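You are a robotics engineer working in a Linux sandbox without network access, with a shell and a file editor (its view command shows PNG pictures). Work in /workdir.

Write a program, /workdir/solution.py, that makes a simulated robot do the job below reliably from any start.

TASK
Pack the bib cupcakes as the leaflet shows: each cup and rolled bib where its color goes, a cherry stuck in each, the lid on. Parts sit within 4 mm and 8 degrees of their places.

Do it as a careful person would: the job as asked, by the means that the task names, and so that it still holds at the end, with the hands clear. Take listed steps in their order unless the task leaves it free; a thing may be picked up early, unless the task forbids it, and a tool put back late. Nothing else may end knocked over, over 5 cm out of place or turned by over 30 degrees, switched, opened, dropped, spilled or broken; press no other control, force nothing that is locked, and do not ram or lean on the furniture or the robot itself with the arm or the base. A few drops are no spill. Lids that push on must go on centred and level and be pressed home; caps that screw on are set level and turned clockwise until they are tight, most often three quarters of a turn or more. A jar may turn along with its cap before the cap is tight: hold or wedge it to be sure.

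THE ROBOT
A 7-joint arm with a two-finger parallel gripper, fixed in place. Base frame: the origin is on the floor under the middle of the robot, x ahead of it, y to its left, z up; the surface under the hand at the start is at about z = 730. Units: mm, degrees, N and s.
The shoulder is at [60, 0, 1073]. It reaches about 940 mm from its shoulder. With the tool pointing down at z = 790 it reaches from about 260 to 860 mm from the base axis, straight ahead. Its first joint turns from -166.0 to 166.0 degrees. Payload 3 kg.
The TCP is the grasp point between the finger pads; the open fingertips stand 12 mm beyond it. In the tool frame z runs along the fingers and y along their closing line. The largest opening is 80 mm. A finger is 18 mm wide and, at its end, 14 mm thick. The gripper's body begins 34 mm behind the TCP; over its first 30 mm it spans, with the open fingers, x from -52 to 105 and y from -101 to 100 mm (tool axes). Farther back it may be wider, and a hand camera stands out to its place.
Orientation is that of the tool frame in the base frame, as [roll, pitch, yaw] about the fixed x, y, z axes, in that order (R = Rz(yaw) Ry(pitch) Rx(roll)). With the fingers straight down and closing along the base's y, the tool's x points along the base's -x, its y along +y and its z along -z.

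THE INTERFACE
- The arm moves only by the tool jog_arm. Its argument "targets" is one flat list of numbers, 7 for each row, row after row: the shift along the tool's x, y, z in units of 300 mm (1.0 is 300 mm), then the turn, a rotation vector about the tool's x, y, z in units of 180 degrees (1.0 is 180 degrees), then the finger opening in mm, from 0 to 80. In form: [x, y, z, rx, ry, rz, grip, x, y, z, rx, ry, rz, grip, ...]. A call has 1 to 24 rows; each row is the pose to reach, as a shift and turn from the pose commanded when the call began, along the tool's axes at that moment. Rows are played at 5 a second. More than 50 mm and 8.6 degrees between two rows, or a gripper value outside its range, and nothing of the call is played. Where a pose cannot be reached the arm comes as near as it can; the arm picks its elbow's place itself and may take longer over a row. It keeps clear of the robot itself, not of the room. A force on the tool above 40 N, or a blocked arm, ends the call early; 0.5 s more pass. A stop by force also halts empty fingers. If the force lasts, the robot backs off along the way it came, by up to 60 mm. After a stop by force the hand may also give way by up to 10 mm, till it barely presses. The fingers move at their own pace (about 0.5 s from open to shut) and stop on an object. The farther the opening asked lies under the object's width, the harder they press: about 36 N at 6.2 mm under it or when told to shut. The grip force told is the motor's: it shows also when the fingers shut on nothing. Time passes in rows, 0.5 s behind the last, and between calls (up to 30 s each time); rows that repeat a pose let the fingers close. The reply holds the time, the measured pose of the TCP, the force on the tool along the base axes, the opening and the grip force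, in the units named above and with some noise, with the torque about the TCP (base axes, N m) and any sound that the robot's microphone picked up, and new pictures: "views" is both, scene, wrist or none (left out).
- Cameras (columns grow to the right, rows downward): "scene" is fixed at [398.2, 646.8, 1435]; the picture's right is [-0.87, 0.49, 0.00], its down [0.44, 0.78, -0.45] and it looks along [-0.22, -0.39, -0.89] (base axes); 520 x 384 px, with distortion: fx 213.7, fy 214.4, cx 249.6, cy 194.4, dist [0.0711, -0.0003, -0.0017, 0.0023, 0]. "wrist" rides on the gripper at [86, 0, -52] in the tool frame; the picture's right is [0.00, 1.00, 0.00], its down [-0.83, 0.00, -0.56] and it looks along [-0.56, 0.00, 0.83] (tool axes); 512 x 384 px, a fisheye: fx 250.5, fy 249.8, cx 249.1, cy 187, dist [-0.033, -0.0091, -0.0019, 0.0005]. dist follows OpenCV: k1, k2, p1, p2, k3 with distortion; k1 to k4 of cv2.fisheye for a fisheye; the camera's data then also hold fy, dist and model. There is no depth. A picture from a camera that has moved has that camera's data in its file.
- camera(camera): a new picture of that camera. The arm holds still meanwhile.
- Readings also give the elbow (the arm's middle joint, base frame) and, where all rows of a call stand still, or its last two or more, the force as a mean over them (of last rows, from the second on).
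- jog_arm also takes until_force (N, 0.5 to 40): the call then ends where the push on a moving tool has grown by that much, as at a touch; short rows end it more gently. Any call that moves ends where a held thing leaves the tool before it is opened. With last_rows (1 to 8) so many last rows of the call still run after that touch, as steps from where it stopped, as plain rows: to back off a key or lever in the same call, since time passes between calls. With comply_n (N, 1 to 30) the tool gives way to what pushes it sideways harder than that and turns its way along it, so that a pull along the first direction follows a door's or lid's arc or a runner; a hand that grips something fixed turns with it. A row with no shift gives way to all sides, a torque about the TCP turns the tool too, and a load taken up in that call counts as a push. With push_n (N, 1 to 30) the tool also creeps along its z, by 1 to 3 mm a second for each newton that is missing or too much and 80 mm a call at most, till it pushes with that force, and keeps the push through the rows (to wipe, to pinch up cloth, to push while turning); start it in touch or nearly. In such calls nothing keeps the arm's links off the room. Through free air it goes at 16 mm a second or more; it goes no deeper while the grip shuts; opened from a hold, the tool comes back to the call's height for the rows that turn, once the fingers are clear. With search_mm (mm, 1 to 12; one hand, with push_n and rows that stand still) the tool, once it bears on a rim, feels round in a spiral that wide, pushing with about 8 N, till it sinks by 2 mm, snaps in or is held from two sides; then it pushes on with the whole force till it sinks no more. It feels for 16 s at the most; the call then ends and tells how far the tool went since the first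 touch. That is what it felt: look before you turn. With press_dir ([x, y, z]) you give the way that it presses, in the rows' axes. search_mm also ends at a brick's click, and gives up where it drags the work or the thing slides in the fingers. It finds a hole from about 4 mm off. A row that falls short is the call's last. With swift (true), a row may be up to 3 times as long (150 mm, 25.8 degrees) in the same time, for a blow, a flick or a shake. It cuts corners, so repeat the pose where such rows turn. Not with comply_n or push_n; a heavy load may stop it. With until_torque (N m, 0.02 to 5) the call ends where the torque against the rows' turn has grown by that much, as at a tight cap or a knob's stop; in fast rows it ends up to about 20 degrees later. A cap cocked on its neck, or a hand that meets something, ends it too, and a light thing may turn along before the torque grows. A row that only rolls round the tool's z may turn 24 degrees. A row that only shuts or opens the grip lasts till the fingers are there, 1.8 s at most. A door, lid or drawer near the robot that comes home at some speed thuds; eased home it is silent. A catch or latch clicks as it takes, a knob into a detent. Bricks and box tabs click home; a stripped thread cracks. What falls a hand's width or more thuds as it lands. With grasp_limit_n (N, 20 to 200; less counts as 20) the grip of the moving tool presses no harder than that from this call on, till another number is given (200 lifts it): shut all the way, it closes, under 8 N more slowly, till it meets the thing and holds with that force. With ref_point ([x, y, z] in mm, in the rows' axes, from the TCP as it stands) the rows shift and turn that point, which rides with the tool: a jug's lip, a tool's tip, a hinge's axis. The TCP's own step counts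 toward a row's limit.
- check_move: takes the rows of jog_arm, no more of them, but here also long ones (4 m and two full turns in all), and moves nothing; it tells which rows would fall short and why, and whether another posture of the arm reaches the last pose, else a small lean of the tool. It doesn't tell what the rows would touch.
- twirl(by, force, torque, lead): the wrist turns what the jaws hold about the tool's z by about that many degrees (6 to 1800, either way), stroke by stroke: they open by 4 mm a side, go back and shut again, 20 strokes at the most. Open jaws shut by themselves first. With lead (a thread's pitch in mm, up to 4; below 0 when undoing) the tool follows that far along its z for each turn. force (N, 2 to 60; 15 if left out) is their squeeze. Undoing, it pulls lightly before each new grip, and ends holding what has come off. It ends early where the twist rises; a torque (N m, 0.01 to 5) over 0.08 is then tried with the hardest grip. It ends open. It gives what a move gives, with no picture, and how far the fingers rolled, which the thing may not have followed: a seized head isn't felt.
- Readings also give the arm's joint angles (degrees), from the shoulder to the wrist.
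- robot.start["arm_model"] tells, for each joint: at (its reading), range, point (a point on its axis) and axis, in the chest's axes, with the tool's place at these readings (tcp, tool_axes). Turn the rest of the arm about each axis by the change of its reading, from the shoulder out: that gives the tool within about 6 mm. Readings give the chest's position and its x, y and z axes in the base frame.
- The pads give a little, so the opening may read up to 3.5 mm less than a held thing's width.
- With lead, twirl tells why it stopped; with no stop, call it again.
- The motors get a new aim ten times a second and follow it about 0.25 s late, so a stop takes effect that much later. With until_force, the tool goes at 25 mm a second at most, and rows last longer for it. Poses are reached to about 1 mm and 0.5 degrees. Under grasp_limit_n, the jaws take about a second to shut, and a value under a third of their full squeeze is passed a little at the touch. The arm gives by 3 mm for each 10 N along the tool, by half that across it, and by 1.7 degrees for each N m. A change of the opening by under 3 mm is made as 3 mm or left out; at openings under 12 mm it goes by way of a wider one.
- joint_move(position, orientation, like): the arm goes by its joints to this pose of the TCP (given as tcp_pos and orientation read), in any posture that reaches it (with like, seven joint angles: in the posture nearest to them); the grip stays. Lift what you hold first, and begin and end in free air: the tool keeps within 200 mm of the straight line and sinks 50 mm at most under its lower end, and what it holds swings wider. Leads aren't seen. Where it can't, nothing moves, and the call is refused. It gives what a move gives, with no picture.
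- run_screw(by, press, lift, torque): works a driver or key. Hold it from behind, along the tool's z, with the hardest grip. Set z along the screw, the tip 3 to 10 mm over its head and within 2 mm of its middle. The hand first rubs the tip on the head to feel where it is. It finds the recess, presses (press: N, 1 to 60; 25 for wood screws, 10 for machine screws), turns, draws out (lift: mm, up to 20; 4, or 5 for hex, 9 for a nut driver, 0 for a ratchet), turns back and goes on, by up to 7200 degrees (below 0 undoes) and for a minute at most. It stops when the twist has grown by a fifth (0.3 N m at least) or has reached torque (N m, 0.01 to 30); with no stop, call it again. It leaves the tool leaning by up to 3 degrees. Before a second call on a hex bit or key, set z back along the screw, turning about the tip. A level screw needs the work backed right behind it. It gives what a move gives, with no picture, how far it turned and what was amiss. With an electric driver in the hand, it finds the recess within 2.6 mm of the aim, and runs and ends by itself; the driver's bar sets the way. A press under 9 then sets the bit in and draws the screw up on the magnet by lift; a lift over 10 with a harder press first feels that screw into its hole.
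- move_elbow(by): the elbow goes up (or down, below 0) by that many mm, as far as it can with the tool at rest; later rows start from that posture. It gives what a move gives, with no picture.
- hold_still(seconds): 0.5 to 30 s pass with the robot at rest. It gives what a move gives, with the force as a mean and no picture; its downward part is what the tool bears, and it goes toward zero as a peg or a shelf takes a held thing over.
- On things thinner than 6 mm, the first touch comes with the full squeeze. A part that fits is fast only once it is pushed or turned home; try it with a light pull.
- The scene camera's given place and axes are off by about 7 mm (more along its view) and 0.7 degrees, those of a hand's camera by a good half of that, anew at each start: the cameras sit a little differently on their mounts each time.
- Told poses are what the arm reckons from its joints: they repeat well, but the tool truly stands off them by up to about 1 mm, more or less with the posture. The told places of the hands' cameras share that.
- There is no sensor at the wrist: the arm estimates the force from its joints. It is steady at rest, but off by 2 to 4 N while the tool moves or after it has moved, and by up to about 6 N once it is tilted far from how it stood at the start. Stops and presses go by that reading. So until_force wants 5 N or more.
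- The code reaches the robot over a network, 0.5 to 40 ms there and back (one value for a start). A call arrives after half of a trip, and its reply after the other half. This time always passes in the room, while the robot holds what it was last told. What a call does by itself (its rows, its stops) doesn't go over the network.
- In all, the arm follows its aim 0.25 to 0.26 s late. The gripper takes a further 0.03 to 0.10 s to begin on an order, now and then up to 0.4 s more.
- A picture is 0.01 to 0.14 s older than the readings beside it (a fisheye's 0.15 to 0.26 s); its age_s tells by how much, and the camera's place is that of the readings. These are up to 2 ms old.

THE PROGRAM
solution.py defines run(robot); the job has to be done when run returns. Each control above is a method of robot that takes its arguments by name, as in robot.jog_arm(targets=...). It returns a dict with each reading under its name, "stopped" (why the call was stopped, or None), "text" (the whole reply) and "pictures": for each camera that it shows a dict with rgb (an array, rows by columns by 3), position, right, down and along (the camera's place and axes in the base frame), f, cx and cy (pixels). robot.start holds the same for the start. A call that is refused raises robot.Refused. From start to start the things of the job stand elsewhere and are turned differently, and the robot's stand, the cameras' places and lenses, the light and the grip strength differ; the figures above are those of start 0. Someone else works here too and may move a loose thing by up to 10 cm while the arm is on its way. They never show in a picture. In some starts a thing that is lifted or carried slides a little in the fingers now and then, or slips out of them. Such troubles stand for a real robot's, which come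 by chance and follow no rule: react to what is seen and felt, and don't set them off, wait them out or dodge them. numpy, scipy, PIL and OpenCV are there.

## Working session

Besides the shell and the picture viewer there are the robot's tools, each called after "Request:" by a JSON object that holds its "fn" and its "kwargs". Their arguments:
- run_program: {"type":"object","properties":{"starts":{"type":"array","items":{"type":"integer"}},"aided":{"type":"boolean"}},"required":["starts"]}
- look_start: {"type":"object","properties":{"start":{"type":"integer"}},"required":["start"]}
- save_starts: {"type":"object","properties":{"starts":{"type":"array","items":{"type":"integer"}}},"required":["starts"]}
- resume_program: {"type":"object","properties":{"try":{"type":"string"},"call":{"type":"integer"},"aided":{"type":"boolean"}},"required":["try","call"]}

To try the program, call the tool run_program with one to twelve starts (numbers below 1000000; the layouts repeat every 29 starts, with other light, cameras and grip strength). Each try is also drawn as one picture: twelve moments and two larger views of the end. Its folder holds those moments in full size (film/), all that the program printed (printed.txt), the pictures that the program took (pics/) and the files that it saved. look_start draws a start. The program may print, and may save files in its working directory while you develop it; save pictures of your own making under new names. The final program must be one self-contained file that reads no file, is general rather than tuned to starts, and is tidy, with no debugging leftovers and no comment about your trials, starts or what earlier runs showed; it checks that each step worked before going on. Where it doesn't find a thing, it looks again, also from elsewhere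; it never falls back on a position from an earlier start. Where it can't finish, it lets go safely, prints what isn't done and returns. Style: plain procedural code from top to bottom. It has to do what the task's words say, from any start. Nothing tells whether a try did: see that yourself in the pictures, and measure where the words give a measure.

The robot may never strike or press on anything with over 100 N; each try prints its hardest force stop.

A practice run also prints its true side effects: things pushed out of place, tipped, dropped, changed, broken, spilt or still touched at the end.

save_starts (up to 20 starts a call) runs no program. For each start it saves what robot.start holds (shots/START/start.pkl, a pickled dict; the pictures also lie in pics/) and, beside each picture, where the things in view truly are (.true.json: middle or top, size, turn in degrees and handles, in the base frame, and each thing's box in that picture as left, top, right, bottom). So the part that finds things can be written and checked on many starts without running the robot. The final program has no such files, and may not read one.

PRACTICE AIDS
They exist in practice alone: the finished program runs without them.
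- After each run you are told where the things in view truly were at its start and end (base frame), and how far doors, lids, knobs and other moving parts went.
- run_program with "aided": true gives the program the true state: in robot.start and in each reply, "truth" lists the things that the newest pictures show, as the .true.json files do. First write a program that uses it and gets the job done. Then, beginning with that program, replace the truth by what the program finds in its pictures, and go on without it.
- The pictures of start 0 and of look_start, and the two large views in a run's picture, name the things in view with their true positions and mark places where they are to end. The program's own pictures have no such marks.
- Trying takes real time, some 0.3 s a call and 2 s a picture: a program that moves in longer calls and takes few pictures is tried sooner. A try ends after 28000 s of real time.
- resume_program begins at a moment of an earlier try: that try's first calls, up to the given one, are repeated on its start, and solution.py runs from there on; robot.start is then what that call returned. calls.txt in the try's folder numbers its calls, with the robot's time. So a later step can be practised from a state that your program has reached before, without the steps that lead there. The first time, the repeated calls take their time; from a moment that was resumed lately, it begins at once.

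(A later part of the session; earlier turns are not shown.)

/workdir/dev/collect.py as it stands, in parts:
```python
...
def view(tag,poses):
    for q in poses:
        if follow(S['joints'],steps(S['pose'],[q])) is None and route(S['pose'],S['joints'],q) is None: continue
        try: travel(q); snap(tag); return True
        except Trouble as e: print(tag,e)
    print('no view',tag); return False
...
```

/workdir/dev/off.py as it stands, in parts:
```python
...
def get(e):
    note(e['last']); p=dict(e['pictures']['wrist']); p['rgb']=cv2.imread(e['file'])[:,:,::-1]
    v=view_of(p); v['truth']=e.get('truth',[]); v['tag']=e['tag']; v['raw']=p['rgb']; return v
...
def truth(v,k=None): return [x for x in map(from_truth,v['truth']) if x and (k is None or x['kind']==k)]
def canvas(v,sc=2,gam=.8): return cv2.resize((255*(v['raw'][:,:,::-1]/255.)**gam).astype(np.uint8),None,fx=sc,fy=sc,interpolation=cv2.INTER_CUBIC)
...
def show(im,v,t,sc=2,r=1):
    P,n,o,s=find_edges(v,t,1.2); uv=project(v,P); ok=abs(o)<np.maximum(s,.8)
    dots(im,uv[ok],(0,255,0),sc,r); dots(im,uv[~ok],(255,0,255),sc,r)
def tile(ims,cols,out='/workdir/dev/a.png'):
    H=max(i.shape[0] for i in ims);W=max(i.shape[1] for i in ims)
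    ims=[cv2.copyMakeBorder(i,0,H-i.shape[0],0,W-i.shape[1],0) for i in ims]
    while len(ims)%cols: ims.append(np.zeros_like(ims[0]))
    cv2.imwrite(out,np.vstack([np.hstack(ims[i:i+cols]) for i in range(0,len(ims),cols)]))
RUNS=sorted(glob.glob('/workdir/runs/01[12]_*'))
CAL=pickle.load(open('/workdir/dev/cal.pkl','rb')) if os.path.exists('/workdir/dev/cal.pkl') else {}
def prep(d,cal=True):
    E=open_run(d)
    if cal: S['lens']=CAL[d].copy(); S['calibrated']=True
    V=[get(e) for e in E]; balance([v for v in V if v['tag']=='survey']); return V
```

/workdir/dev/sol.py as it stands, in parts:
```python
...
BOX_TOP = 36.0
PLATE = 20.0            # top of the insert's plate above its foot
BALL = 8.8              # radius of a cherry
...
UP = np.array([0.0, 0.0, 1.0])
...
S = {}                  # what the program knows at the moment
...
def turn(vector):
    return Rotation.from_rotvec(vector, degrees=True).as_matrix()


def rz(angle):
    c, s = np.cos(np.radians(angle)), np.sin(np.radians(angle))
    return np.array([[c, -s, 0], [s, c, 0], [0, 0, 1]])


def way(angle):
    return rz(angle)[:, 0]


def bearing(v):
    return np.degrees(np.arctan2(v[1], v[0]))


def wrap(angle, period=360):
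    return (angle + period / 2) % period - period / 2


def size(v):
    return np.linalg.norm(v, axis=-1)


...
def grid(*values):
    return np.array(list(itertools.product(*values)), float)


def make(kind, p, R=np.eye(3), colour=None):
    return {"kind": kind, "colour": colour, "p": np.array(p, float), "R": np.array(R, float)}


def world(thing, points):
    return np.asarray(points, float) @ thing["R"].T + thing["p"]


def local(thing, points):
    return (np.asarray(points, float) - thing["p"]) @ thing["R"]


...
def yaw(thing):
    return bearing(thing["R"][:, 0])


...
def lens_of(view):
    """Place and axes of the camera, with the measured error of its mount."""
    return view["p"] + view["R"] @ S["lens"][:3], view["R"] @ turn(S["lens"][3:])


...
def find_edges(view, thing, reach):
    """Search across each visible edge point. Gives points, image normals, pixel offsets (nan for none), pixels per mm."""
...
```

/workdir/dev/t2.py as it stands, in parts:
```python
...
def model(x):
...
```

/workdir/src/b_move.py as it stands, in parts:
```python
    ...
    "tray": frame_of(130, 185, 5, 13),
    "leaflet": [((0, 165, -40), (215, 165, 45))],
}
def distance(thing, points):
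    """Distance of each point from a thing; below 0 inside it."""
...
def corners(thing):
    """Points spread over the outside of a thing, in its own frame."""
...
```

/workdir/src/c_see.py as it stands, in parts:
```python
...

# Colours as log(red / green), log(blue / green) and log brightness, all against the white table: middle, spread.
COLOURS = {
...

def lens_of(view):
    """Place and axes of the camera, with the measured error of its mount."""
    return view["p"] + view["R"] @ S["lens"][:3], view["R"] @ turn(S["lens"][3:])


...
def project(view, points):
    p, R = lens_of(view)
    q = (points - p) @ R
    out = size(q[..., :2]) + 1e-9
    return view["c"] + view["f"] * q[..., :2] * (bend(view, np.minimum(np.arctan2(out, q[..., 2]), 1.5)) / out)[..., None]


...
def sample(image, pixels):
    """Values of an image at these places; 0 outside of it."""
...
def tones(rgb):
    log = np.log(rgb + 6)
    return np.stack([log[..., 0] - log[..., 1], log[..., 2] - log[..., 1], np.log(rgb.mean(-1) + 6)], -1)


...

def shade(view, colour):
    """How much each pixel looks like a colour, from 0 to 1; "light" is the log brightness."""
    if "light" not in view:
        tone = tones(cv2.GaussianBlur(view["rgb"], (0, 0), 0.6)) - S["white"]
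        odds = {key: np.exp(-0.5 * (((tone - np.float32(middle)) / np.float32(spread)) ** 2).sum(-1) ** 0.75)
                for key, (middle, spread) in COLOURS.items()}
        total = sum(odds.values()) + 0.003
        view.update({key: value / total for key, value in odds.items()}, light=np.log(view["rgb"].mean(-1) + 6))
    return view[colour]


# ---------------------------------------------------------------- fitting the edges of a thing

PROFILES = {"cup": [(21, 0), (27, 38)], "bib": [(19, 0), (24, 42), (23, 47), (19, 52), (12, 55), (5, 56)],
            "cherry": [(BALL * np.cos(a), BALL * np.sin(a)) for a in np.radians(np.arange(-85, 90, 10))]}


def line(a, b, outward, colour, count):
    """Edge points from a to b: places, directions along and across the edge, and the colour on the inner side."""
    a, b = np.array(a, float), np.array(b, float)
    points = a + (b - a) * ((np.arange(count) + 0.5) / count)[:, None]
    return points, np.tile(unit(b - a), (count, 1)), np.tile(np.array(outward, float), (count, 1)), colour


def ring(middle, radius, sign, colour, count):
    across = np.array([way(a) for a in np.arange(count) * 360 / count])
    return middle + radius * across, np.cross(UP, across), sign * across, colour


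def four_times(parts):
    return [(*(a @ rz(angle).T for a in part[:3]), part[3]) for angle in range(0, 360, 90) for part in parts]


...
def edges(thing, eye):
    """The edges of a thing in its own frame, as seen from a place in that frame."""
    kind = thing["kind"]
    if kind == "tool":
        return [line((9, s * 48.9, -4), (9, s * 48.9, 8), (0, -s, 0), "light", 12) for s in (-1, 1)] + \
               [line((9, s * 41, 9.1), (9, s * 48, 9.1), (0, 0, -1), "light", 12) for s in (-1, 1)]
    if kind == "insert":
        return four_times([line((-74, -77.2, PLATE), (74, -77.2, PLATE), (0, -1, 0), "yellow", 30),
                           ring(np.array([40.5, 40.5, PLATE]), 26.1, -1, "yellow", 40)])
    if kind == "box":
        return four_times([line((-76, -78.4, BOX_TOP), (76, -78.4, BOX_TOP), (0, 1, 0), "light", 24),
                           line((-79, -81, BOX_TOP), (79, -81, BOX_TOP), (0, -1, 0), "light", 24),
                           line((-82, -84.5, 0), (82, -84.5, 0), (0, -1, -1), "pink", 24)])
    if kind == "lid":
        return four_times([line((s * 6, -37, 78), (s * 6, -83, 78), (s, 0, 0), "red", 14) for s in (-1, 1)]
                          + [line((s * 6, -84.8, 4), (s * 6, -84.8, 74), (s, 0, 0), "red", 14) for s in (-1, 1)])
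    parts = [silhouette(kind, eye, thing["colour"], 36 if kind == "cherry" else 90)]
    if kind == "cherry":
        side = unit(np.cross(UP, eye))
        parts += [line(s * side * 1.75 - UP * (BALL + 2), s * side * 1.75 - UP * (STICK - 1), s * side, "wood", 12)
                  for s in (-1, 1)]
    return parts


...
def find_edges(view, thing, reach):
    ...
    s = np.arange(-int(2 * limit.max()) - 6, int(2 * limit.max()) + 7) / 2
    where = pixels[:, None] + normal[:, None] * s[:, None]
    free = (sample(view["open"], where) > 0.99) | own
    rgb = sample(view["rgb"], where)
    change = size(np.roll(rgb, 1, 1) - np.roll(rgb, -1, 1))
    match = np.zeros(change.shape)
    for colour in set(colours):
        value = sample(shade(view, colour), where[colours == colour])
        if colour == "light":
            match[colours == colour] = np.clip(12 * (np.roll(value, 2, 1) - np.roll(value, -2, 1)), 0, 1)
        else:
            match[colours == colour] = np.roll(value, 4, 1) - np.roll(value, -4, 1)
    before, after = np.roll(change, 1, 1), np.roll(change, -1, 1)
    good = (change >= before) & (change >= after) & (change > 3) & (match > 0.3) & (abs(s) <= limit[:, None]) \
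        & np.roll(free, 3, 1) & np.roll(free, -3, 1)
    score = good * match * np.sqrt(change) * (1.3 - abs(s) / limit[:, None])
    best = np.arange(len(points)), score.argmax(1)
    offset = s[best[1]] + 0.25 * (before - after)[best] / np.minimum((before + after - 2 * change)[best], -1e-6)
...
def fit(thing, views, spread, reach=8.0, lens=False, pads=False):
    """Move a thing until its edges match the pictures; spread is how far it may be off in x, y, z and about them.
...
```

View /workdir/dev/a.png

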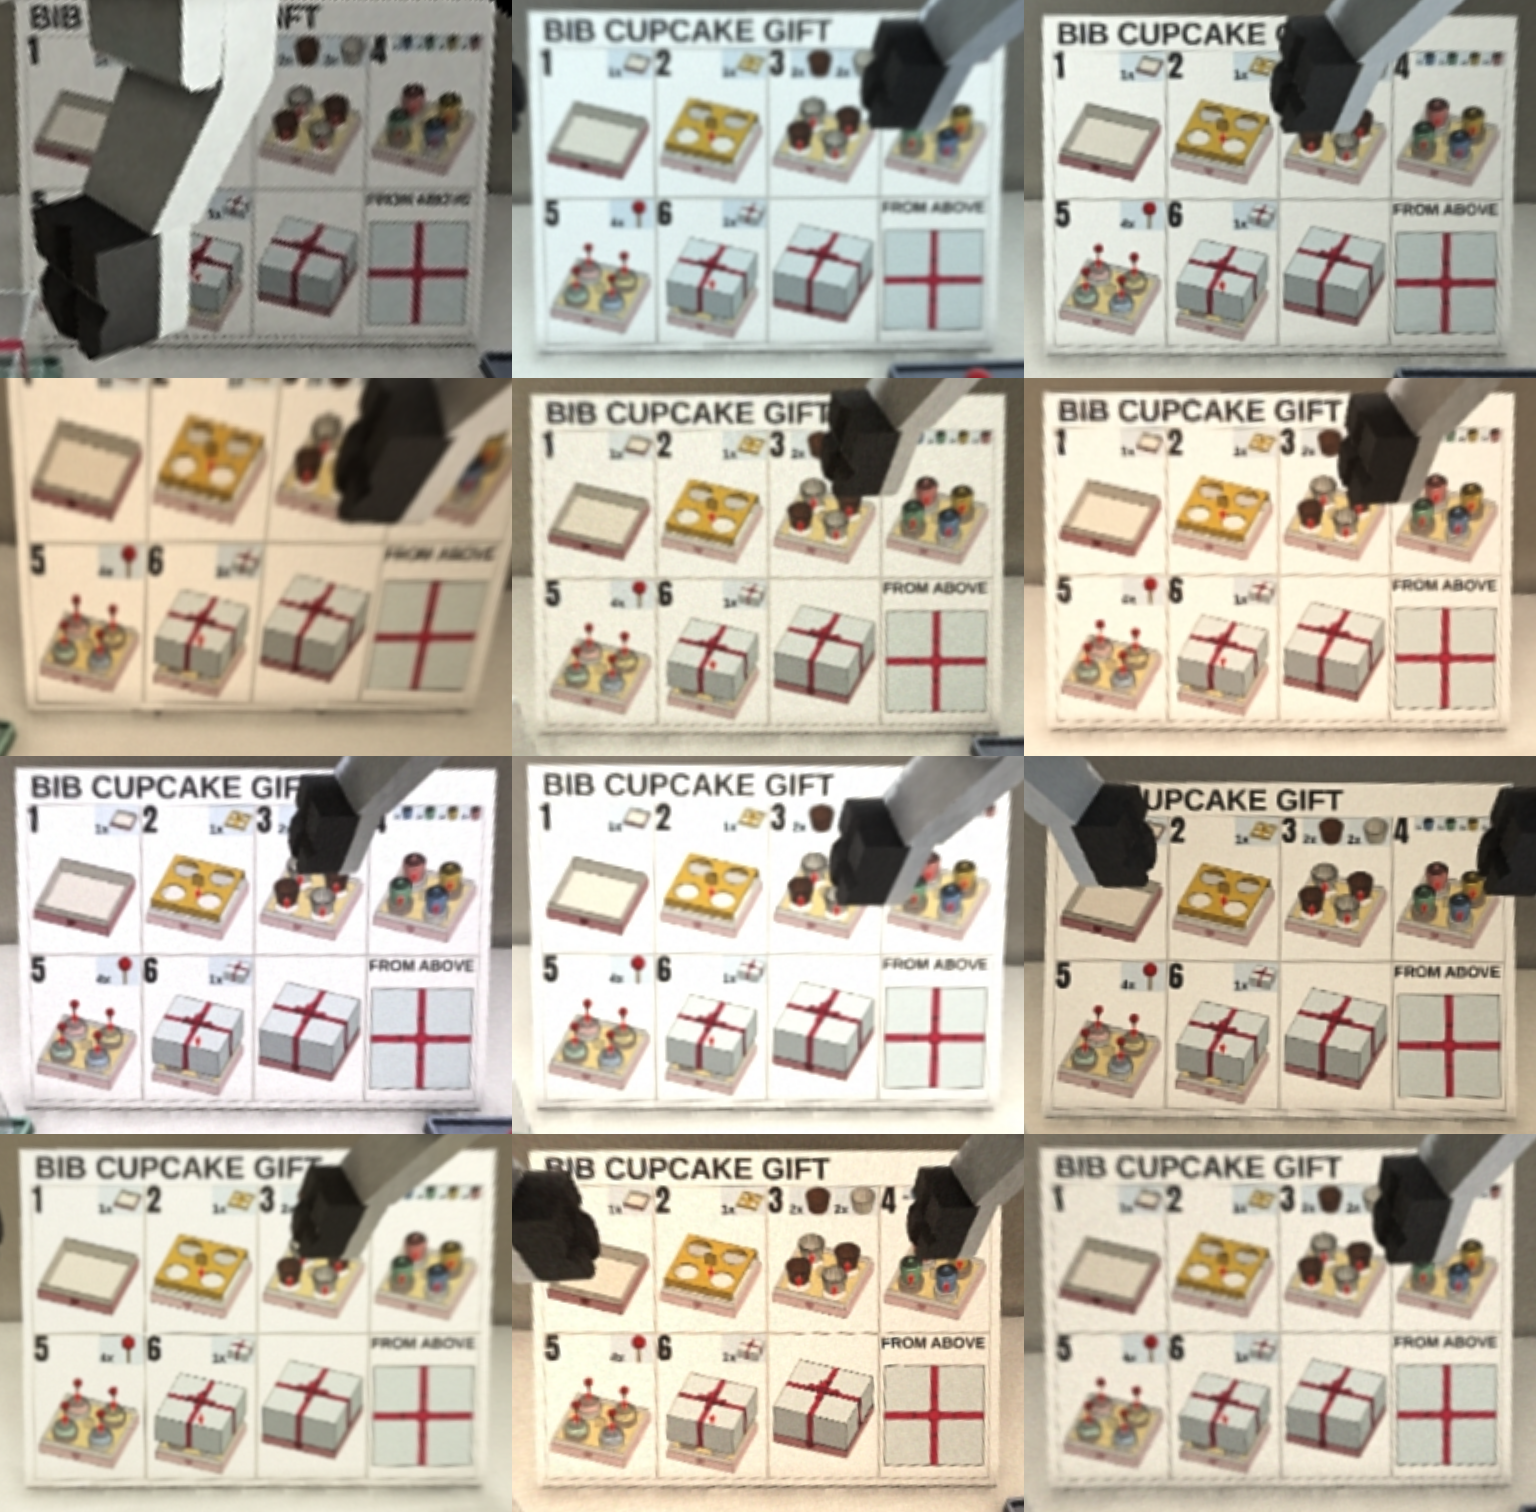

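```bash
cd /workdir
python - <<'EOF'
s=open('src/c_see.py').read()
a=s.index('# Colours as log'); b=s.index('def lens_of')
s=s[:a]+'''# Colours against the white table, as log(red / green) and log(blue / green): the pale and the strong end of each,
# the spread round that line, and the range of log brightness.
COLOURS = {
    "white": ((0.0, 0.0), (0.02, -0.02), 0.03, (-1.5, 1)), "slate": ((-0.035, 0.09), (-0.055, 0.125), 0.027, (-2, 0)),
    "blue": ((-0.15, 0.2), (-0.27, 0.33), 0.04, (-2, 0)), "green": ((-0.22, -0.09), (-0.35, -0.15), 0.05, (-2, 0)),
    "mint": ((-0.09, -0.03), (-0.14, -0.05), 0.03, (-2, 0)), "yellow": ((0.1, -0.46), (0.22, -0.85), 0.05, (-2, 0.2)),
    "pink": ((0.22, 0.05), (0.48, 0.03), 0.05, (-1.6, 0.2)), "red": ((0.75, 0.15), (1.3, 0.25), 0.13, (-2.5, 0)),
    "brown": ((0.13, -0.03), (0.42, -0.29), 0.055, (-4, -1.3)), "wood": ((0.13, -0.19), (0.2, -0.34), 0.04, (-1.2, 0.2)),
}


'''+s[b:]
a=s.index('def shade'); b=s.index('# ---------------------------------------------------------------- fitting')
s=s[:a]+'''def shade(view, colour):
    """How much each pixel looks like a colour, from 0 to 1. "light" is the log brightness, "busy" marks its edges."""
    if "light" not in view:
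        tone, odds = tones(cv2.GaussianBlur(view["rgb"], (0, 0), 0.6)) - S["white"], {}
        for key, (pale, strong, spread, (dark, bright)) in COLOURS.items():
            d, span = tone[..., :2] - np.float32(pale), np.float32(strong) - np.float32(pale)
            off = size(d - np.clip(d @ span / (span @ span), 0, 1)[..., None] * span) / spread
            off = np.hypot(off, (tone[..., 2] - np.clip(tone[..., 2], dark, bright)) / 0.15)
            odds[key] = np.exp(-0.5 * off ** 1.5)
        total = sum(odds.values()) + 0.01
        view.update({key: value / total for key, value in odds.items()}, light=np.log(view["rgb"].mean(-1) + 6))
        view["busy"] = np.minimum(np.hypot(*np.gradient(tone[..., 2])) / 0.04, 1)
        view["rosy"] = view["red"] + view["pink"]
    return view[colour]


'''+s[b:]
s+='''
# ---------------------------------------------------------------- searching for things

def probes(thing):
    """Where a thing shows which colour: colour, weight and points, each from the thing's place."""
    kind = thing["kind"]
    if kind == "leaflet":
        def face(x, up):
            return grid(x, up, [0]) @ thing["R"].T
        return [("rosy", 0.5, face(range(107, 190, 10), [73])), ("rosy", 0.4, face([147], [35, 55, 91, 111])),
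                ("rosy", -0.6, face([125, 170], [55, 91])), ("rosy", 0.2, face([-50, 49], [91])),
                ("yellow", 0.5, face([-75, -52, -30], [212])), ("busy", 0.2, face([-160, -140], [55, 73]))]
    if kind == "tray":
        return [("slate", 1, four_times([(grid([40, 115], [10, 60, 115], [5]),) * 3 + (0,)])[k][0] * [1, 1.48, 1])
                for k in range(4)] + [("slate", -2, grid([-140, 140], range(-170, 171, 40), [10])),
                                      ("slate", -2, grid(range(-120, 121, 40), [-196, 196], [10]))]
    if kind in ("box", "insert", "lid"):
        side = np.linspace(-70, 70, 8)
        parts = {"box": [("pink", 1.2, grid(side, [84], [11])), ("pink", -1.2, grid(side, [104], [11])),
                         ("pink", -1.2, grid([0, 40], [40], [11])), ("busy", 0.6, grid(side, [79.5], [BOX_TOP]))],
                 "insert": [("yellow", 1, np.vstack([grid(side, [72], [PLATE]), grid([0], [25, 50], [PLATE])])),
                            ("yellow", -1, grid([30, 50], [30, 50], [PLATE])),
                            ("yellow", -0.5, grid(side, [88], [PLATE]))],
                 "lid": [("red", 1, grid([0], range(10, 81, 10), [78])), ("red", 0.3, grid([0], [85], [30, 60])),
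                         ("red", -1, grid([-18, 18], [45, 70], [78]))]}[kind]
        return [(colour, weight, np.vstack([points @ rz(a).T for a in range(0, 360, 90)]))
                for colour, weight, points in parts]
    pitch = {"cherry": 4, "holder": 6}.get(kind, 9)
    shape = make(kind, [0, 0, 0], thing["R"])
    height = 0 if kind == "cherry" else world(shape, corners(shape))[:, 2].mean().round()
    flat = grid(pitch * np.arange(-9, 10), pitch * np.arange(-9, 10), [height])
    solid = np.vstack([flat + UP * z for z in ((-12, 0, 12) if pitch == 9 else (0,))])
    gap = distance(shape, flat)
    parts = [(thing["colour"], 1, solid[distance(shape, solid) < -2.5]),
             (thing["colour"], -1, flat[(gap > 0.8 * pitch) & (gap < 1.8 * pitch)])]
    if thing["colour"] == "white":
        parts.append(("busy", 0.5, world(shape, ring(UP * 38, 26.5, 1, None, 16)[0]).round() // 6 * 6 + 3))
    return parts


def search(model, views, extent, yaws=(0,), count=1, apart=30):
    """The best places for a thing within an extent of its place, at its height, with their scores."""
    pitch = 2.0 if model["kind"] in ("cherry", "holder") else 3.0
    parts = probes(model)
    margin = int(max(size(part[2][:, :2]).max() for part in parts) / pitch) + 2
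    inner = int(extent / pitch)
    ticks = pitch * np.arange(-inner - margin, inner + margin + 1)
    plane = np.stack([*np.meshgrid(ticks, ticks, indexing="ij"), np.zeros((len(ticks),) * 2)], -1) + model["p"]
    scores = np.zeros((len(yaws), 2 * inner + 1, 2 * inner + 1), np.float32)
    for z in {z for part in parts for z in part[2][:, 2]}:
        pixels = [project(view, plane + UP * z) for view in views]
        weights = [sample(view["open"], q) * (300 / size(plane - view["p"])) ** 3 for view, q in zip(views, pixels)]
        for colour, weight, points in parts:
            if z in points[:, 2]:
                seen = sum(w * sample(shade(view, colour), q) for view, q, w in zip(views, pixels, weights))
                seen = cv2.GaussianBlur((seen / (sum(weights) + 1e-3)).astype(np.float32), (0, 0), 0.8)
                seen *= weight / len(points)
                for score, angle in zip(scores, yaws):
                    for i, j in (points[points[:, 2] == z] @ rz(angle).T / pitch).round().astype(int)[:, :2] + margin:
                        score += seen[i:i + len(score), j:j + len(score)]
    plane, best, found = plane[margin:-margin, margin:-margin], scores.max(0), []
    for _ in range(count):
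        i, j = np.unravel_index(best.argmax(), best.shape)
        found.append(dict(model, p=plane[i, j], R=rz(yaws[scores[:, i, j].argmax()]) @ model["R"], score=best[i, j]))
        best[size(plane - plane[i, j]) < apart] = -9
    return found

'''
s=s.replace('''        return [("slate", 1, four_times([(grid([40, 115], [10, 60, 115], [5]),) * 3 + (0,)])[k][0] * [1, 1.48, 1])
                for k in range(4)] + [("slate", -2, grid([-140, 140], range(-170, 171, 40), [10])),
                                      ("slate", -2, grid(range(-120, 121, 40), [-196, 196], [10]))]''','''        inner, outer = (np.vstack([grid([-x, x], range(-160, 161, 40), [10]), grid(range(-100, 101, 40), [-y, y], [10])])
                        for x, y in ((124, 179), (138, 193)))
        return [("slate", 1, inner), ("slate", -0.7, outer), ("slate", 0.5, grid([-60, 0, 60], [-120, -40, 40, 120], [10]))]''')
open('src/c_see.py','w').write(s)
s=open('src/b_move.py').read()
s=s.replace('"leaflet": [((0, 165, -40), (215, 165, 45))]','"leaflet": [((0, 155, -40), (213, 160, 43))]')
open('src/b_move.py','w').write(s)
EOF
cd dev; cat > p3.py <<'EOF'
from off import *
LT={'30':(721,616,-49),'31':(684,717,-44),'34':(689,826,-32),'42':(687,683,-43),'48':(994,130,-94),'55':(614,824,-53),'29':(609,794,-45)}
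for d in RUNS:
    V=prep(d,False); W=[v for v in V if v['tag']=='survey']; T=time.time(); out=d[-2:]
    mid=way(bearing(W[0]['tool']['p']))*600
    for k,z,ys in(('box',730,range(0,90,5)),('insert',735,range(0,90,5)),('lid',735,range(0,90,5)),('tray',730,range(0,180,3))):
        t0=[t for v in V for t in truth(v,k)][0]
        for VV in(W[:1],W):
            f=search(make(k,mid+UP*z),VV,550,ys,2,120)
            out+=' %s %.2f/%.2f %2.0f,%d'%(k if VV is not W else '',f[0]['score'],f[1]['score'],size((f[0]['p']-t0['p'])[:2]),wrap(yaw(f[0])-yaw(t0),90))
        out+=' |'
        if k=='box': box=f[0]
    S['lens']=CAL[d]
    tr=[t for v in V for t in v['truth'] if 'leaflet' in t['name']]; x,y,a=(*tr[0]['centre'][:2],tr[0]['yaw']) if tr else LT[d[-2:]]
    ty=bearing(box['p'])-90
    f=search(make('leaflet',box['p']+way(ty+90)*220,turn([58,0,0])),W,220,np.arange(ty-36,ty+37,3),2,80)
    print(out,'leaf %.2f/%.2f'%(f[0]['score'],f[1]['score']),((f[0]['p']-[x,y,730])@rz(a)+[0,104,0])[:2],round(wrap(yaw(f[0])-a)),'%.0fs'%(time.time()-T))
EOF
python p3.py
```

```text
29 box 0.99/0.66  2,-1  0.97/0.62  1,-1 | insert 0.90/0.18  7,-1  0.88/0.18  6,-1 | lid 0.72/0.27 12,-1  0.73/0.21  9,-1 | tray 0.67/0.50  4,0  0.82/0.51  4,0 | leaf 1.49/0.68 [ 0.1 -4.3] -2 2s
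30 box 0.90/0.73  9,2  0.94/0.59  6,2 | insert 0.10/0.09 487,-3  0.20/0.09 109,-38 | lid 0.08/0.06 486,12  0.06/0.04 599,-28 | tray 0.78/0.57  7,-1  0.90/0.55  5,-1 | leaf 1.39/0.56 [ 4.2 -4.5] 0 2s
31 box 1.01/0.68  4,0  1.00/0.61  4,0 | insert 0.82/0.18  2,-2  0.94/0.18  2,-2 | lid 0.88/0.20 10,-2  0.72/0.16  7,-2 | tray 0.75/0.51 11,0  0.85/0.49  6,0 | leaf 1.38/0.69 [ 4.5 -6.8] 3 2s
34 box 0.95/0.63  7,-2  0.89/0.64  7,-2 | insert 0.91/0.18 12,-1  0.78/0.17 12,-1 | lid 0.72/0.23 16,-1  0.61/0.16 19,-1 | tray 0.69/0.46  8,0  0.72/0.48 10,0 | leaf 1.10/0.62 [0.5 2.5] -2 2s
35 box 1.01/0.66  2,2  0.94/0.55  1,2 | insert 0.84/0.18  4,0  0.92/0.18  3,0 | lid 0.76/0.20 10,0  0.72/0.16  7,0 | tray 0.90/0.62  5,0  0.92/0.61  5,0 | leaf 1.48/0.58 [2.5 2.3] -2 2s
36 box 0.88/0.70  9,-1  0.89/0.56  4,-1 | insert 0.10/0.07 492,30  0.08/0.07 438,-35 | lid 0.12/0.09 586,20  0.07/0.05 573,5 | tray 0.83/0.57  8,0  0.89/0.58  4,0 | leaf 1.48/0.52 [0.3 3.4] -1 2s
38 box 0.90/0.60  8,-2  0.85/0.58  8,-2 | insert 0.86/0.18  9,2  0.82/0.17  9,2 | lid 0.77/0.17 13,-1  0.65/0.16 13,-1 | tray 0.75/0.56  9,0  0.84/0.56  9,0 | leaf 1.45/0.65 [-3.3  0.4] -3 2s
40 box 0.65/0.63 357,-14  0.57/0.51 165,1 | insert 0.10/0.10 409,24  0.08/0.07 443,-31 | lid 0.09/0.08 483,19  0.07/0.05 446,39 | tray 0.94/0.58  8,0  0.92/0.59  7,0 | leaf 1.25/0.58 [  3.3 -11.4] 3 2s
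42 box 0.99/0.74  6,0  0.98/0.72  4,0 | insert 0.91/0.18  7,-2  0.88/0.18  4,-2 | lid 0.88/0.15  7,0  0.92/0.19  7,0 | tray 0.83/0.60  2,-2  0.90/0.53  6,1 | leaf 1.50/0.69 [1.4 1. ] -1 2s
44 box 0.58/0.54 292,-37  0.85/0.54  9,3 | insert 0.10/0.09 486,4  0.14/0.08 145,4 | lid 0.08/0.06 648,-6  0.07/0.06 696,39 | tray 0.83/0.62  8,0  0.88/0.58  6,0 | leaf 1.48/0.59 [ 3.3 -3.2] 0 2s
48 box 1.00/0.66 13,-1  0.93/0.58 10,-1 | insert 0.09/0.09 766,-4  0.17/0.09 149,-4 | lid 0.17/0.09 158,-44  0.19/0.11 116,-9 | tray 0.77/0.64  7,0  0.89/0.62  7,0 | leaf 1.47/0.62 [ 3.4 -2.1] -1 2s
51 box 1.08/0.71  5,0  0.97/0.65  2,0 | insert 0.10/0.10 13,0  0.86/0.17  4,0 | lid 0.14/0.01 146,-40  0.22/0.20 94,15 | tray 0.77/0.63  4,0  0.85/0.58  3,0 | leaf 1.35/0.56 [  4.9 -11.3] 3 2s
55 box 1.08/0.74  6,-2  0.97/0.61  8,-2 | insert 0.10/0.06 484,30  0.72/0.18 13,0 | lid 0.11/0.09 422,20  0.23/0.16 146,-40 | tray 0.80/0.57  4,0  0.89/0.56  5,0 | leaf 1.47/0.65 [ 6.5 -1. ] 0 2s
```

```bash
cd /workdir/dev; cat >> off.py <<'EOF'
def coloured(v,things):
    for t in things:
        if t['kind'] in('cup','bib'):
            P=world(t,grid([-10,0,10],[-10,0,10],[38 if t['kind']=='cup' else 48])); cs=('white','brown') if t['kind']=='cup' else ('blue','green','yellow','pink')
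            t['colour']=max(cs,key=lambda c:sum(sample(shade(w,c)*w['open'],project(w,P)).sum() for w in v))
    return things
EOF
cat > p4.py <<'EOF'
from off import *
R={'cup':[],'bib':[],'cherry':[],'box':[],'lid':[]}; ims=[]; E={}
for d in RUNS:
    V=prep(d)
    for v in V[5:]:
        S['things']=coloured(V[1:5]+[v],truth(v)); eye=lens_of(v)[0]
        for t in S['things']:
            k=t['kind']
            if k not in R or size(t['p']-eye)>(200 if k in('cup','bib','cherry') else 260) or (k in('box','lid') and v['tag']!=k): continue
            t0=dict(t); q=fit(t,[v],[5,5,.01,.01,.01,5] if k!='cherry' else [5,5,.01,1,1,10],5)
            P,n,o,s=find_edges(v,t,2.5); l=local(t,P); R[k].append(np.c_[l,o/s]); E.setdefault(k+str(t['colour']),[]).append([q,len(P),*(t['p']-t0['p'])[:2],wrap(yaw(t)-yaw(t0))])
        if v['tag'] in('cup','cherry','box','lid') and d[-2:] in('30','34') and v['tag']+d not in R:
            R[v['tag']+d]=0; im=canvas(v,1); [show(im,v,t,1,0) for t in S['things'] if t['kind'] in('cup','bib','cherry','box','lid')]; ims.append(im[::-1,::-1])
np.set_printoptions(precision=2)
for k,e in E.items():
    e=np.array(e); e=e[e[:,1]>25]; print(k,len(e),'q',np.percentile(e[:,0],[0,5,50]),'err rms',np.sqrt((e[:,2:]**2).mean(0)),'max',abs(e[:,2:]).max(0))
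for k in('cup','bib'):
    r=np.vstack(R[k]); print(k,[(z,round(float(np.nanmedian(r[abs(r[:,2]-z)<2.1,3])),1)) for z in list(range(0,57,4))+[38] if (abs(r[:,2]-z)<2.1).sum()>20])
r=np.vstack(R['cherry']); b=size(r[:,:3])<9.5; print('ball',np.nanmedian(r[b,3]),'stick',np.nanmedian(r[~b,3]),np.isfinite(r[~b,3]).mean())
r=np.vstack(R['box']); m=abs(r[:,:2]).max(1); print('box',[(np.nanmedian(r[abs(m-x)<.1,3]).round(2),np.isfinite(r[abs(m-x)<.1,3]).mean().round(2)) for x in(78.4,81,84.5)])
r=np.vstack(R['lid']); print('lid',np.nanmedian(r[r[:,2]>77,3]),np.nanmedian(r[r[:,2]<77,3]),[(z,np.isfinite(r[abs(r[:,2]-z)<3,3]).mean().round(2)) for z in range(6,80,10)])
tile(ims[:8],4)
EOF
python p4.py
```

```text
lidNone 24 q [0.48 0.48 0.49] err rms [0.85 1.06 0.31] max [1.67 2.37 0.55]
boxNone 52 q [0.44 0.55 0.7 ] err rms [0.81 0.68 0.35] max [2.03 2.5  0.87]
cupwhite 55 q [0.37 0.44 0.7 ] err rms [0.76 0.97 1.03] max [1.63 2.58 3.44]
cherryred 142 q [0.32 0.4  0.85] err rms [0.9  0.69 1.07] max [2.59 1.7  4.07]
cupbrown 69 q [0.61 0.64 0.81] err rms [0.75 0.85 0.81] max [1.7  3.01 2.56]
bibgreen 28 q [0.   0.41 0.61] err rms [1.2  0.85 1.08] max [2.32 2.05 3.45]
bibblue 37 q [0.41 0.48 0.68] err rms [1.14 1.08 0.85] max [3.4  2.98 2.38]
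bibpink 47 q [0.53 0.62 0.8 ] err rms [0.67 0.9  0.9 ] max [1.33 2.74 2.72]
bibyellow 10 q [0.28 0.37 0.6 ] err rms [1.21 1.15 0.28] max [2.93 3.06 0.52]
cup [(0, -0.1), (4, 0.0), (8, 0.1), (12, 0.2), (16, 0.4), (20, 0.5), (24, 0.5), (28, 0.5), (32, 0.6), (36, 0.2), (40, 0.2), (38, 0.2)]
bib [(0, -1.1), (4, -0.7), (8, -0.5), (12, -0.4), (16, -0.3), (20, -0.2), (24, -0.1), (28, -0.1), (32, 0.0), (36, 0.0), (40, -0.1), (44, -0.1), (48, -0.1), (52, -0.2), (38, -0.0)]
ball -0.3073209873957844 stick -0.28759669721693726 0.6057788110262371
box [(np.float64(0.58), np.float64(0.96)), (np.float64(0.01), np.float64(0.74)), (np.float64(0.04), np.float64(0.98))]
lid -0.10978223917189664 -0.8517571717391558 [(6, np.float64(0.01)), (16, np.float64(0.01)), (26, np.float64(0.02)), (36, np.float64(0.04)), (46, np.float64(0.06)), (56, np.float64(0.1)), (66, np.float64(0.19)), (76, np.float64(0.98))]
```

View /workdir/dev/a.png

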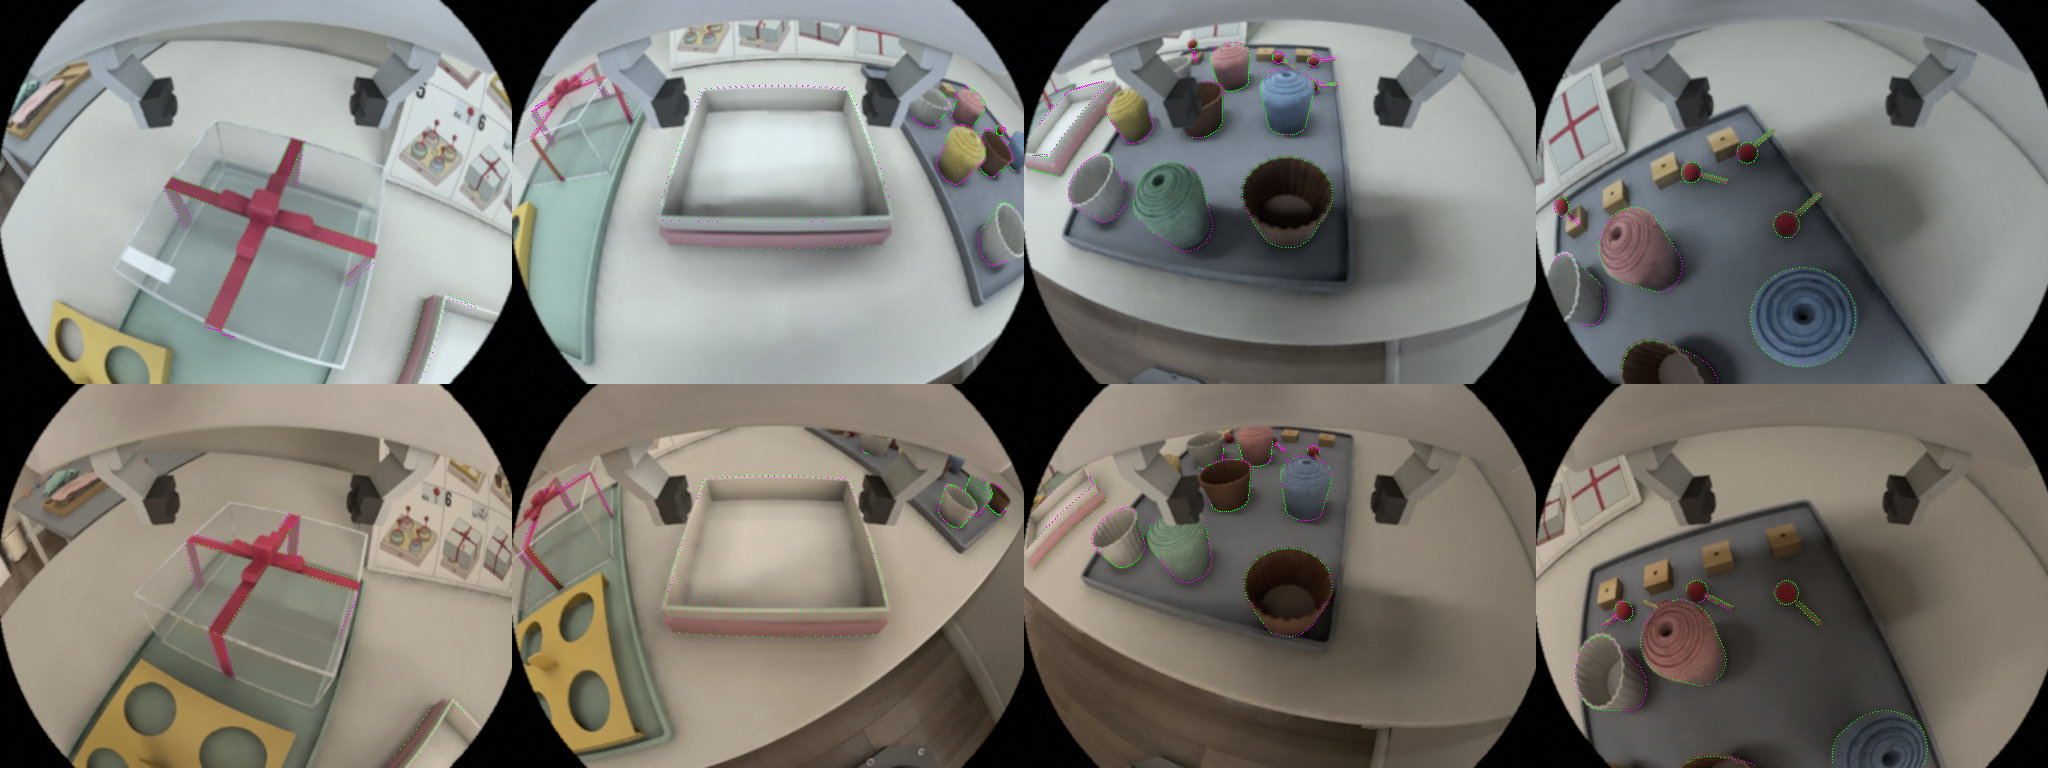

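```bash
cd /workdir/dev; cat > p5.py <<'EOF'
from off import *
ims=[]
for d in RUNS[3:5]:
    V=prep(d); v=[v for v in V if v['tag']=='lid'][0]; t=truth(v,'lid')[0]; fit(t,[v],[5,5,.01,.01,.01,5],5)
    im=canvas(v,3); show(im,v,t,3,1); c=project(v,world(t,[0,0,50]))*3; x,y=c.astype(int); ims.append(im[max(y-330,0):y+270,x-380:x+380][::-1,::-1])
    v=[v for v in V if v['tag']=='cup'][0]; S['things']=coloured(V[1:5],truth(v)); im=canvas(v,3)
    for t in S['things']:
        if t['kind'] in('cup','bib'): fit(t,[v],[5,5,.01,.01,.01,5],5); show(im,v,t,3,1)
    ims.append(im[300:900,400:1300][::-1,::-1]); S['things']=[]
tile(ims,2)
EOF
python p5.py
```

```text
(no output)
```

View /workdir/dev/a.png

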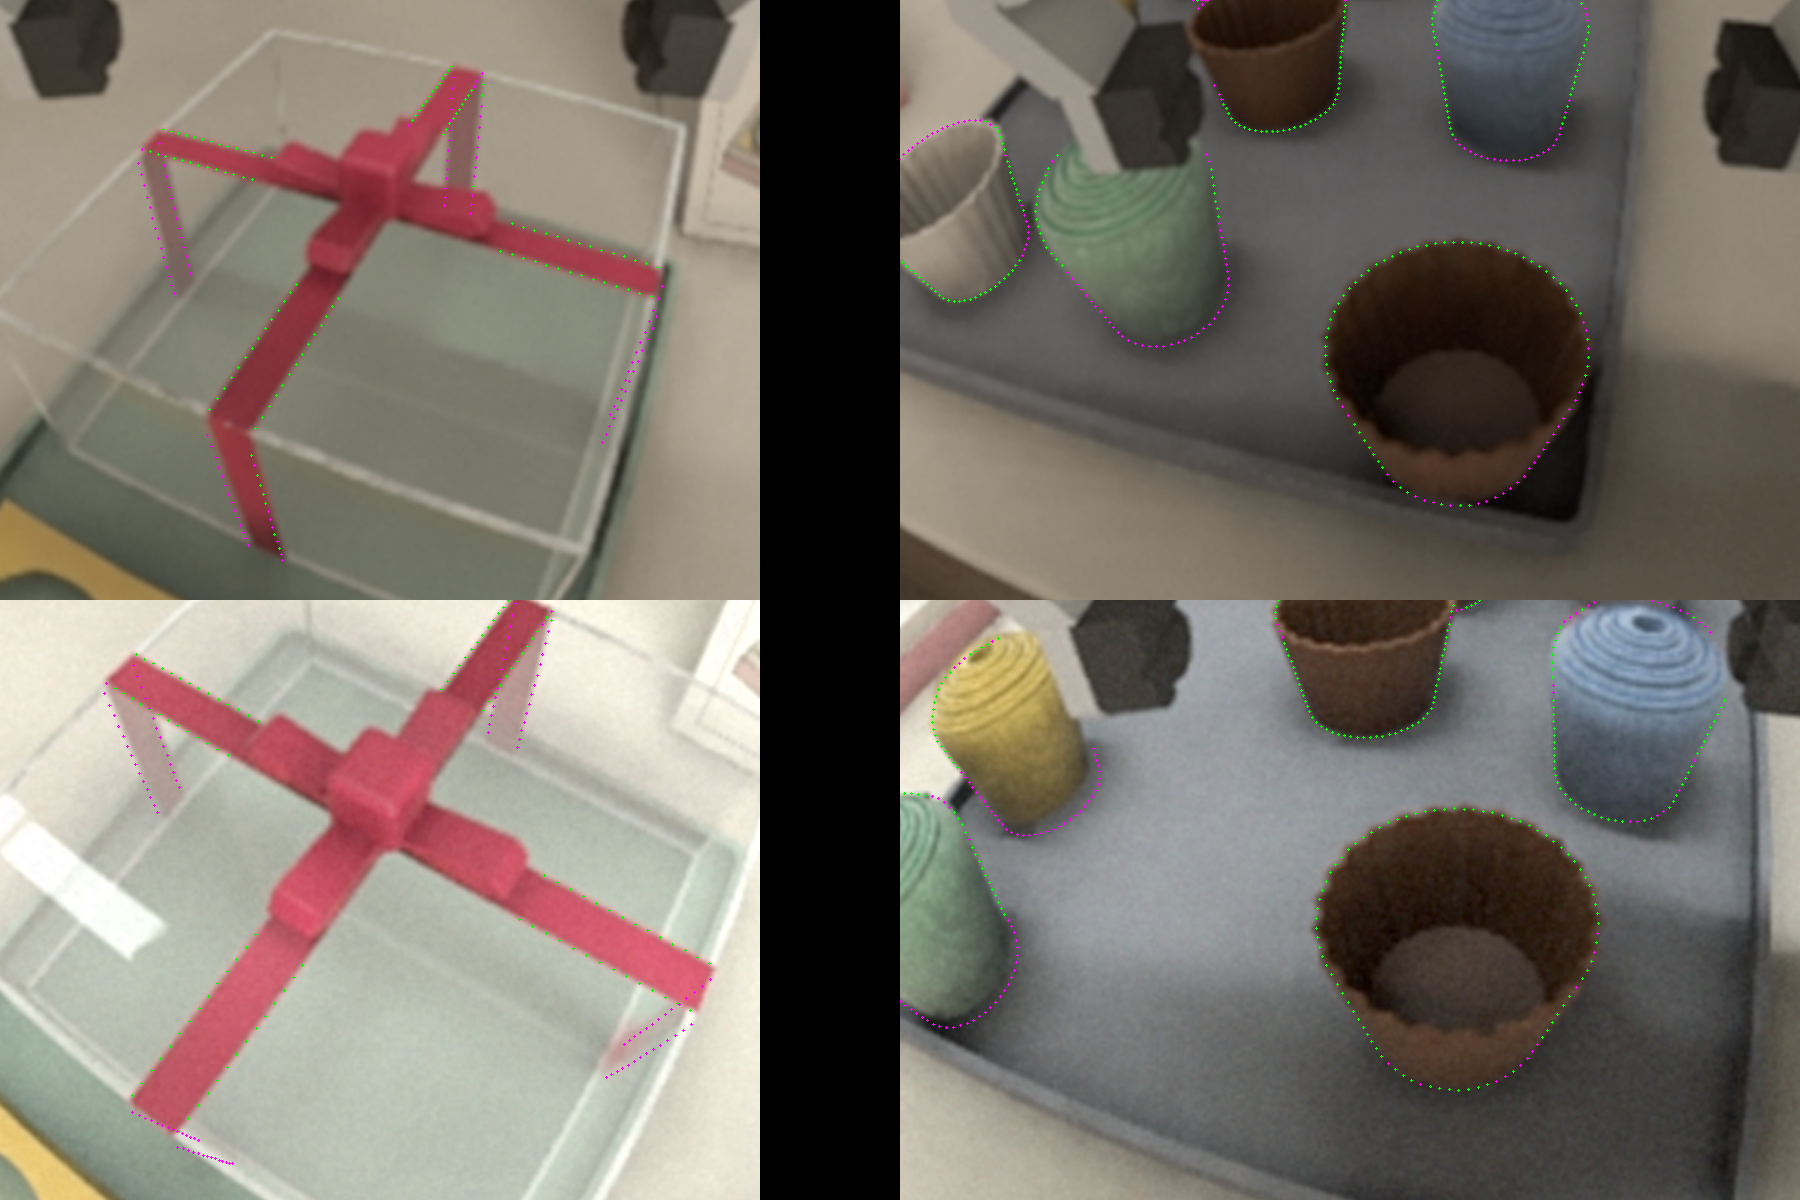

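```bash
cd /workdir; python - <<'EOF'
s=open('src/c_see.py').read()
s=s.replace('''[line((s * 6, -84.8, 4), (s * 6, -84.8, 74), (s, 0, 0), "red", 14) for s in (-1, 1)])''','''[line((s * 5.9, -84, 6), (s * 5.9, -84, 66), (s, 0, 0), "warm", 8) for s in (-1, 1)])''')
s=s.replace('''line((s * 6, -37, 78), (s * 6, -83, 78), (s, 0, 0), "red", 14)''','''line((s * 5.9, -40, 78), (s * 5.9, -82, 78), (s, 0, 0), "red", 16)''')
s=s.replace('''        if colour == "light":
''','''        if colour in ("light", "warm"):
''')
s=s.replace('''        view["rosy"] = view["red"] + view["pink"]''','''        view["rosy"], view["warm"] = view["red"] + view["pink"], np.ascontiguousarray(tone[..., 0])''')
s=s.replace('line((-76, -78.4, BOX_TOP), (76, -78.4, BOX_TOP)','line((-76, -77.9, BOX_TOP), (76, -77.9, BOX_TOP)')
s=s.replace('"cup": [(21, 0), (27, 38)], "bib": [(19, 0), (24, 42),','"cup": [(21, 0), (27.3, 38)], "bib": [(16, 0), (24, 42),')
s=s.replace('''[(BALL * np.cos(a), BALL * np.sin(a)) for''','''[(8.5 * np.cos(a), 8.5 * np.sin(a)) for''').replace('s * side * 1.75','s * side * 1.55')
open('src/c_see.py','w').write(s)
EOF
cd dev; python p4.py; cat > p6.py <<'EOF'
from off import *
D=[]
for d in RUNS[:9]:
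    V=prep(d)
    for v in V[5:]:
        if v['tag'] not in('cup','bib'): continue
        T=coloured(V[1:5]+[v],truth(v))
        for t in T:
            if t['kind']=='bib' and size(t['p']-v['p'])<220: shade(v,'light'); D.append((v,T,t,S['lens'].copy()))
def ev(pr):
    PROFILES['bib']=pr; q=[];r=[]
    for v,T,t,l in D:
        S['lens']=l; S['things']=T; p=t['p'].copy(); q.append(fit(t,[v],[5,5,.01,.01,.01,5],4)); P,n,o,s=find_edges(v,t,2.5); r.append(np.c_[local(t,P)[:,2],o/s]); t['p']=p
    r=np.vstack(r); print(pr,np.mean(q).round(3),[(z,round(float(np.nanmedian(r[abs(r[:,0]-z)<2.1,1])),1)) for z in list(range(0,57,4)) if (abs(r[:,0]-z)<2.1).sum()>20])
for b in (14,15,16,17): ev([(b,0),(24,42),(23,47),(19,52),(12,55),(5,56)])
ev([(14,0),(17,4),(24,42),(23,47),(19,52),(12,55),(5,56)])
ev([(15,0),(20.5,20),(24,42),(23,47),(19,52),(12,55),(5,56)])
EOF
python p6.py
```

```text
lidNone 24 q [0.75 0.77 0.84] err rms [0.82 1.02 0.31] max [1.64 2.36 0.54]
boxNone 52 q [0.46 0.65 0.78] err rms [0.81 0.63 0.35] max [2.24 1.84 0.79]
cupwhite 55 q [0.4  0.52 0.78] err rms [0.73 0.88 1.14] max [1.54 2.29 3.17]
cherryred 142 q [0.39 0.48 0.9 ] err rms [0.85 0.72 1.3 ] max [2.28 1.85 4.62]
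cupbrown 69 q [0.61 0.67 0.81] err rms [0.71 0.88 0.66] max [1.5  3.08 2.48]
bibgreen 28 q [0.37 0.46 0.65] err rms [1.27 0.79 0.55] max [2.46 2.14 1.48]
bibblue 37 q [0.42 0.51 0.74] err rms [1.24 1.34 0.9 ] max [3.53 3.74 2.45]
bibpink 47 q [0.61 0.68 0.86] err rms [0.77 1.27 1.31] max [1.83 3.34 3.19]
bibyellow 10 q [0.44 0.46 0.63] err rms [1.19 1.15 0.42] max [2.75 3.11 0.89]
cup [(0, -0.1), (4, 0.0), (8, 0.1), (12, 0.2), (16, 0.3), (20, 0.3), (24, 0.3), (28, 0.3), (32, 0.4), (36, 0.1), (40, 0.1), (38, 0.1)]
bib [(0, 0.2), (4, 1.1), (8, 1.0), (12, 1.0), (16, 0.9), (20, 0.7), (24, 0.6), (28, 0.5), (32, 0.3), (36, 0.3), (40, -0.1), (44, -0.1), (48, 0.0), (52, 0.0), (38, 0.2)]
ball -0.15249679659415488 stick -0.11476843436407158 0.6208625877632898
box [(np.float64(nan), np.float64(nan)), (np.float64(-0.06), np.float64(0.73)), (np.float64(-0.09), np.float64(0.99))]
lid -0.022289867360105464 -0.1391374915684542 [(6, np.float64(nan)), (16, np.float64(0.76)), (26, np.float64(0.77)), (36, np.float64(nan)), (46, np.float64(0.69)), (56, np.float64(0.64)), (66, np.float64(nan)), (76, np.float64(0.99))]
[(14, 0), (24, 42), (23, 47), (19, 52), (12, 55), (5, 56)] 0.503 [(0, 0.8), (4, -0.0), (8, -0.3), (12, -0.5), (16, 0.2), (20, 0.1), (24, 0.7), (28, 0.9), (32, 0.8), (36, 0.5), (40, -0.2), (44, -0.3), (48, -0.1), (52, 0.0)]
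[(15, 0), (24, 42), (23, 47), (19, 52), (12, 55), (5, 56)] 0.508 [(0, 0.3), (4, 0.5), (8, 0.3), (12, 1.4), (16, 0.8), (20, 0.6), (24, 0.9), (28, 0.6), (32, 0.6), (36, 0.4), (40, -0.2), (44, -0.3), (48, -0.0), (52, 0.0)]
[(16, 0), (24, 42), (23, 47), (19, 52), (12, 55), (5, 56)] 0.52 [(0, -0.2), (4, 0.9), (8, 0.9), (12, 0.9), (16, 0.6), (20, 0.6), (24, 0.5), (28, 0.4), (32, 0.4), (36, 0.3), (40, -0.3), (44, -0.3), (48, -0.0), (52, 0.0)]
[(17, 0), (24, 42), (23, 47), (19, 52), (12, 55), (5, 56)] 0.518 [(0, -0.7), (4, 0.3), (8, 0.5), (12, 0.4), (16, 0.2), (20, 0.2), (24, 0.2), (28, 0.2), (32, 0.1), (36, 0.1), (40, -0.3), (44, -0.3), (48, -0.1), (52, -0.0)]
[(14, 0), (17, 4), (24, 42), (23, 47), (19, 52), (12, 55), (5, 56)] 0.535 [(0, 0.2), (4, 0.3), (8, 0.7), (12, 0.7), (16, 0.4), (20, 0.4), (24, 0.3), (28, 0.3), (32, 0.2), (36, 0.1), (40, -0.3), (44, -0.3), (48, -0.0), (52, 0.1)]
[(15, 0), (20.5, 20), (24, 42), (23, 47), (19, 52), (12, 55), (5, 56)] 0.528 [(0, 0.3), (4, 1.4), (8, 0.7), (12, 1.0), (16, 0.7), (20, 0.0), (24, 0.0), (28, 0.0), (32, 0.1), (36, 0.1), (40, -0.3), (44, -0.3), (48, -0.0), (52, 0.0)]
numpy/lib/_nanfunctions_impl.py:1214: RuntimeWarning: Mean of empty slice
  return np.nanmean(a, axis, out=out, keepdims=keepdims)
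/workdir/dev/p4.py:20: RuntimeWarning: Mean of empty slice.
  r=np.vstack(R['box']); m=abs(r[:,:2]).max(1); print('box',[(np.nanmedian(r[abs(m-x)<.1,3]).round(2),np.isfinite(r[abs(m-x)<.1,3]).mean().round(2)) for x in(78.4,81,84.5)])
numpy/_core/_methods.py:144: RuntimeWarning: invalid value encountered in scalar divide
  ret = ret.dtype.type(ret / rcount)
/workdir/dev/p4.py:21: RuntimeWarning: Mean of empty slice.
  r=np.vstack(R['lid']); print('lid',np.nanmedian(r[r[:,2]>77,3]),np.nanmedian(r[r[:,2]<77,3]),[(z,np.isfinite(r[abs(r[:,2]-z)<3,3]).mean().round(2)) for z in range(6,80,10)])
```

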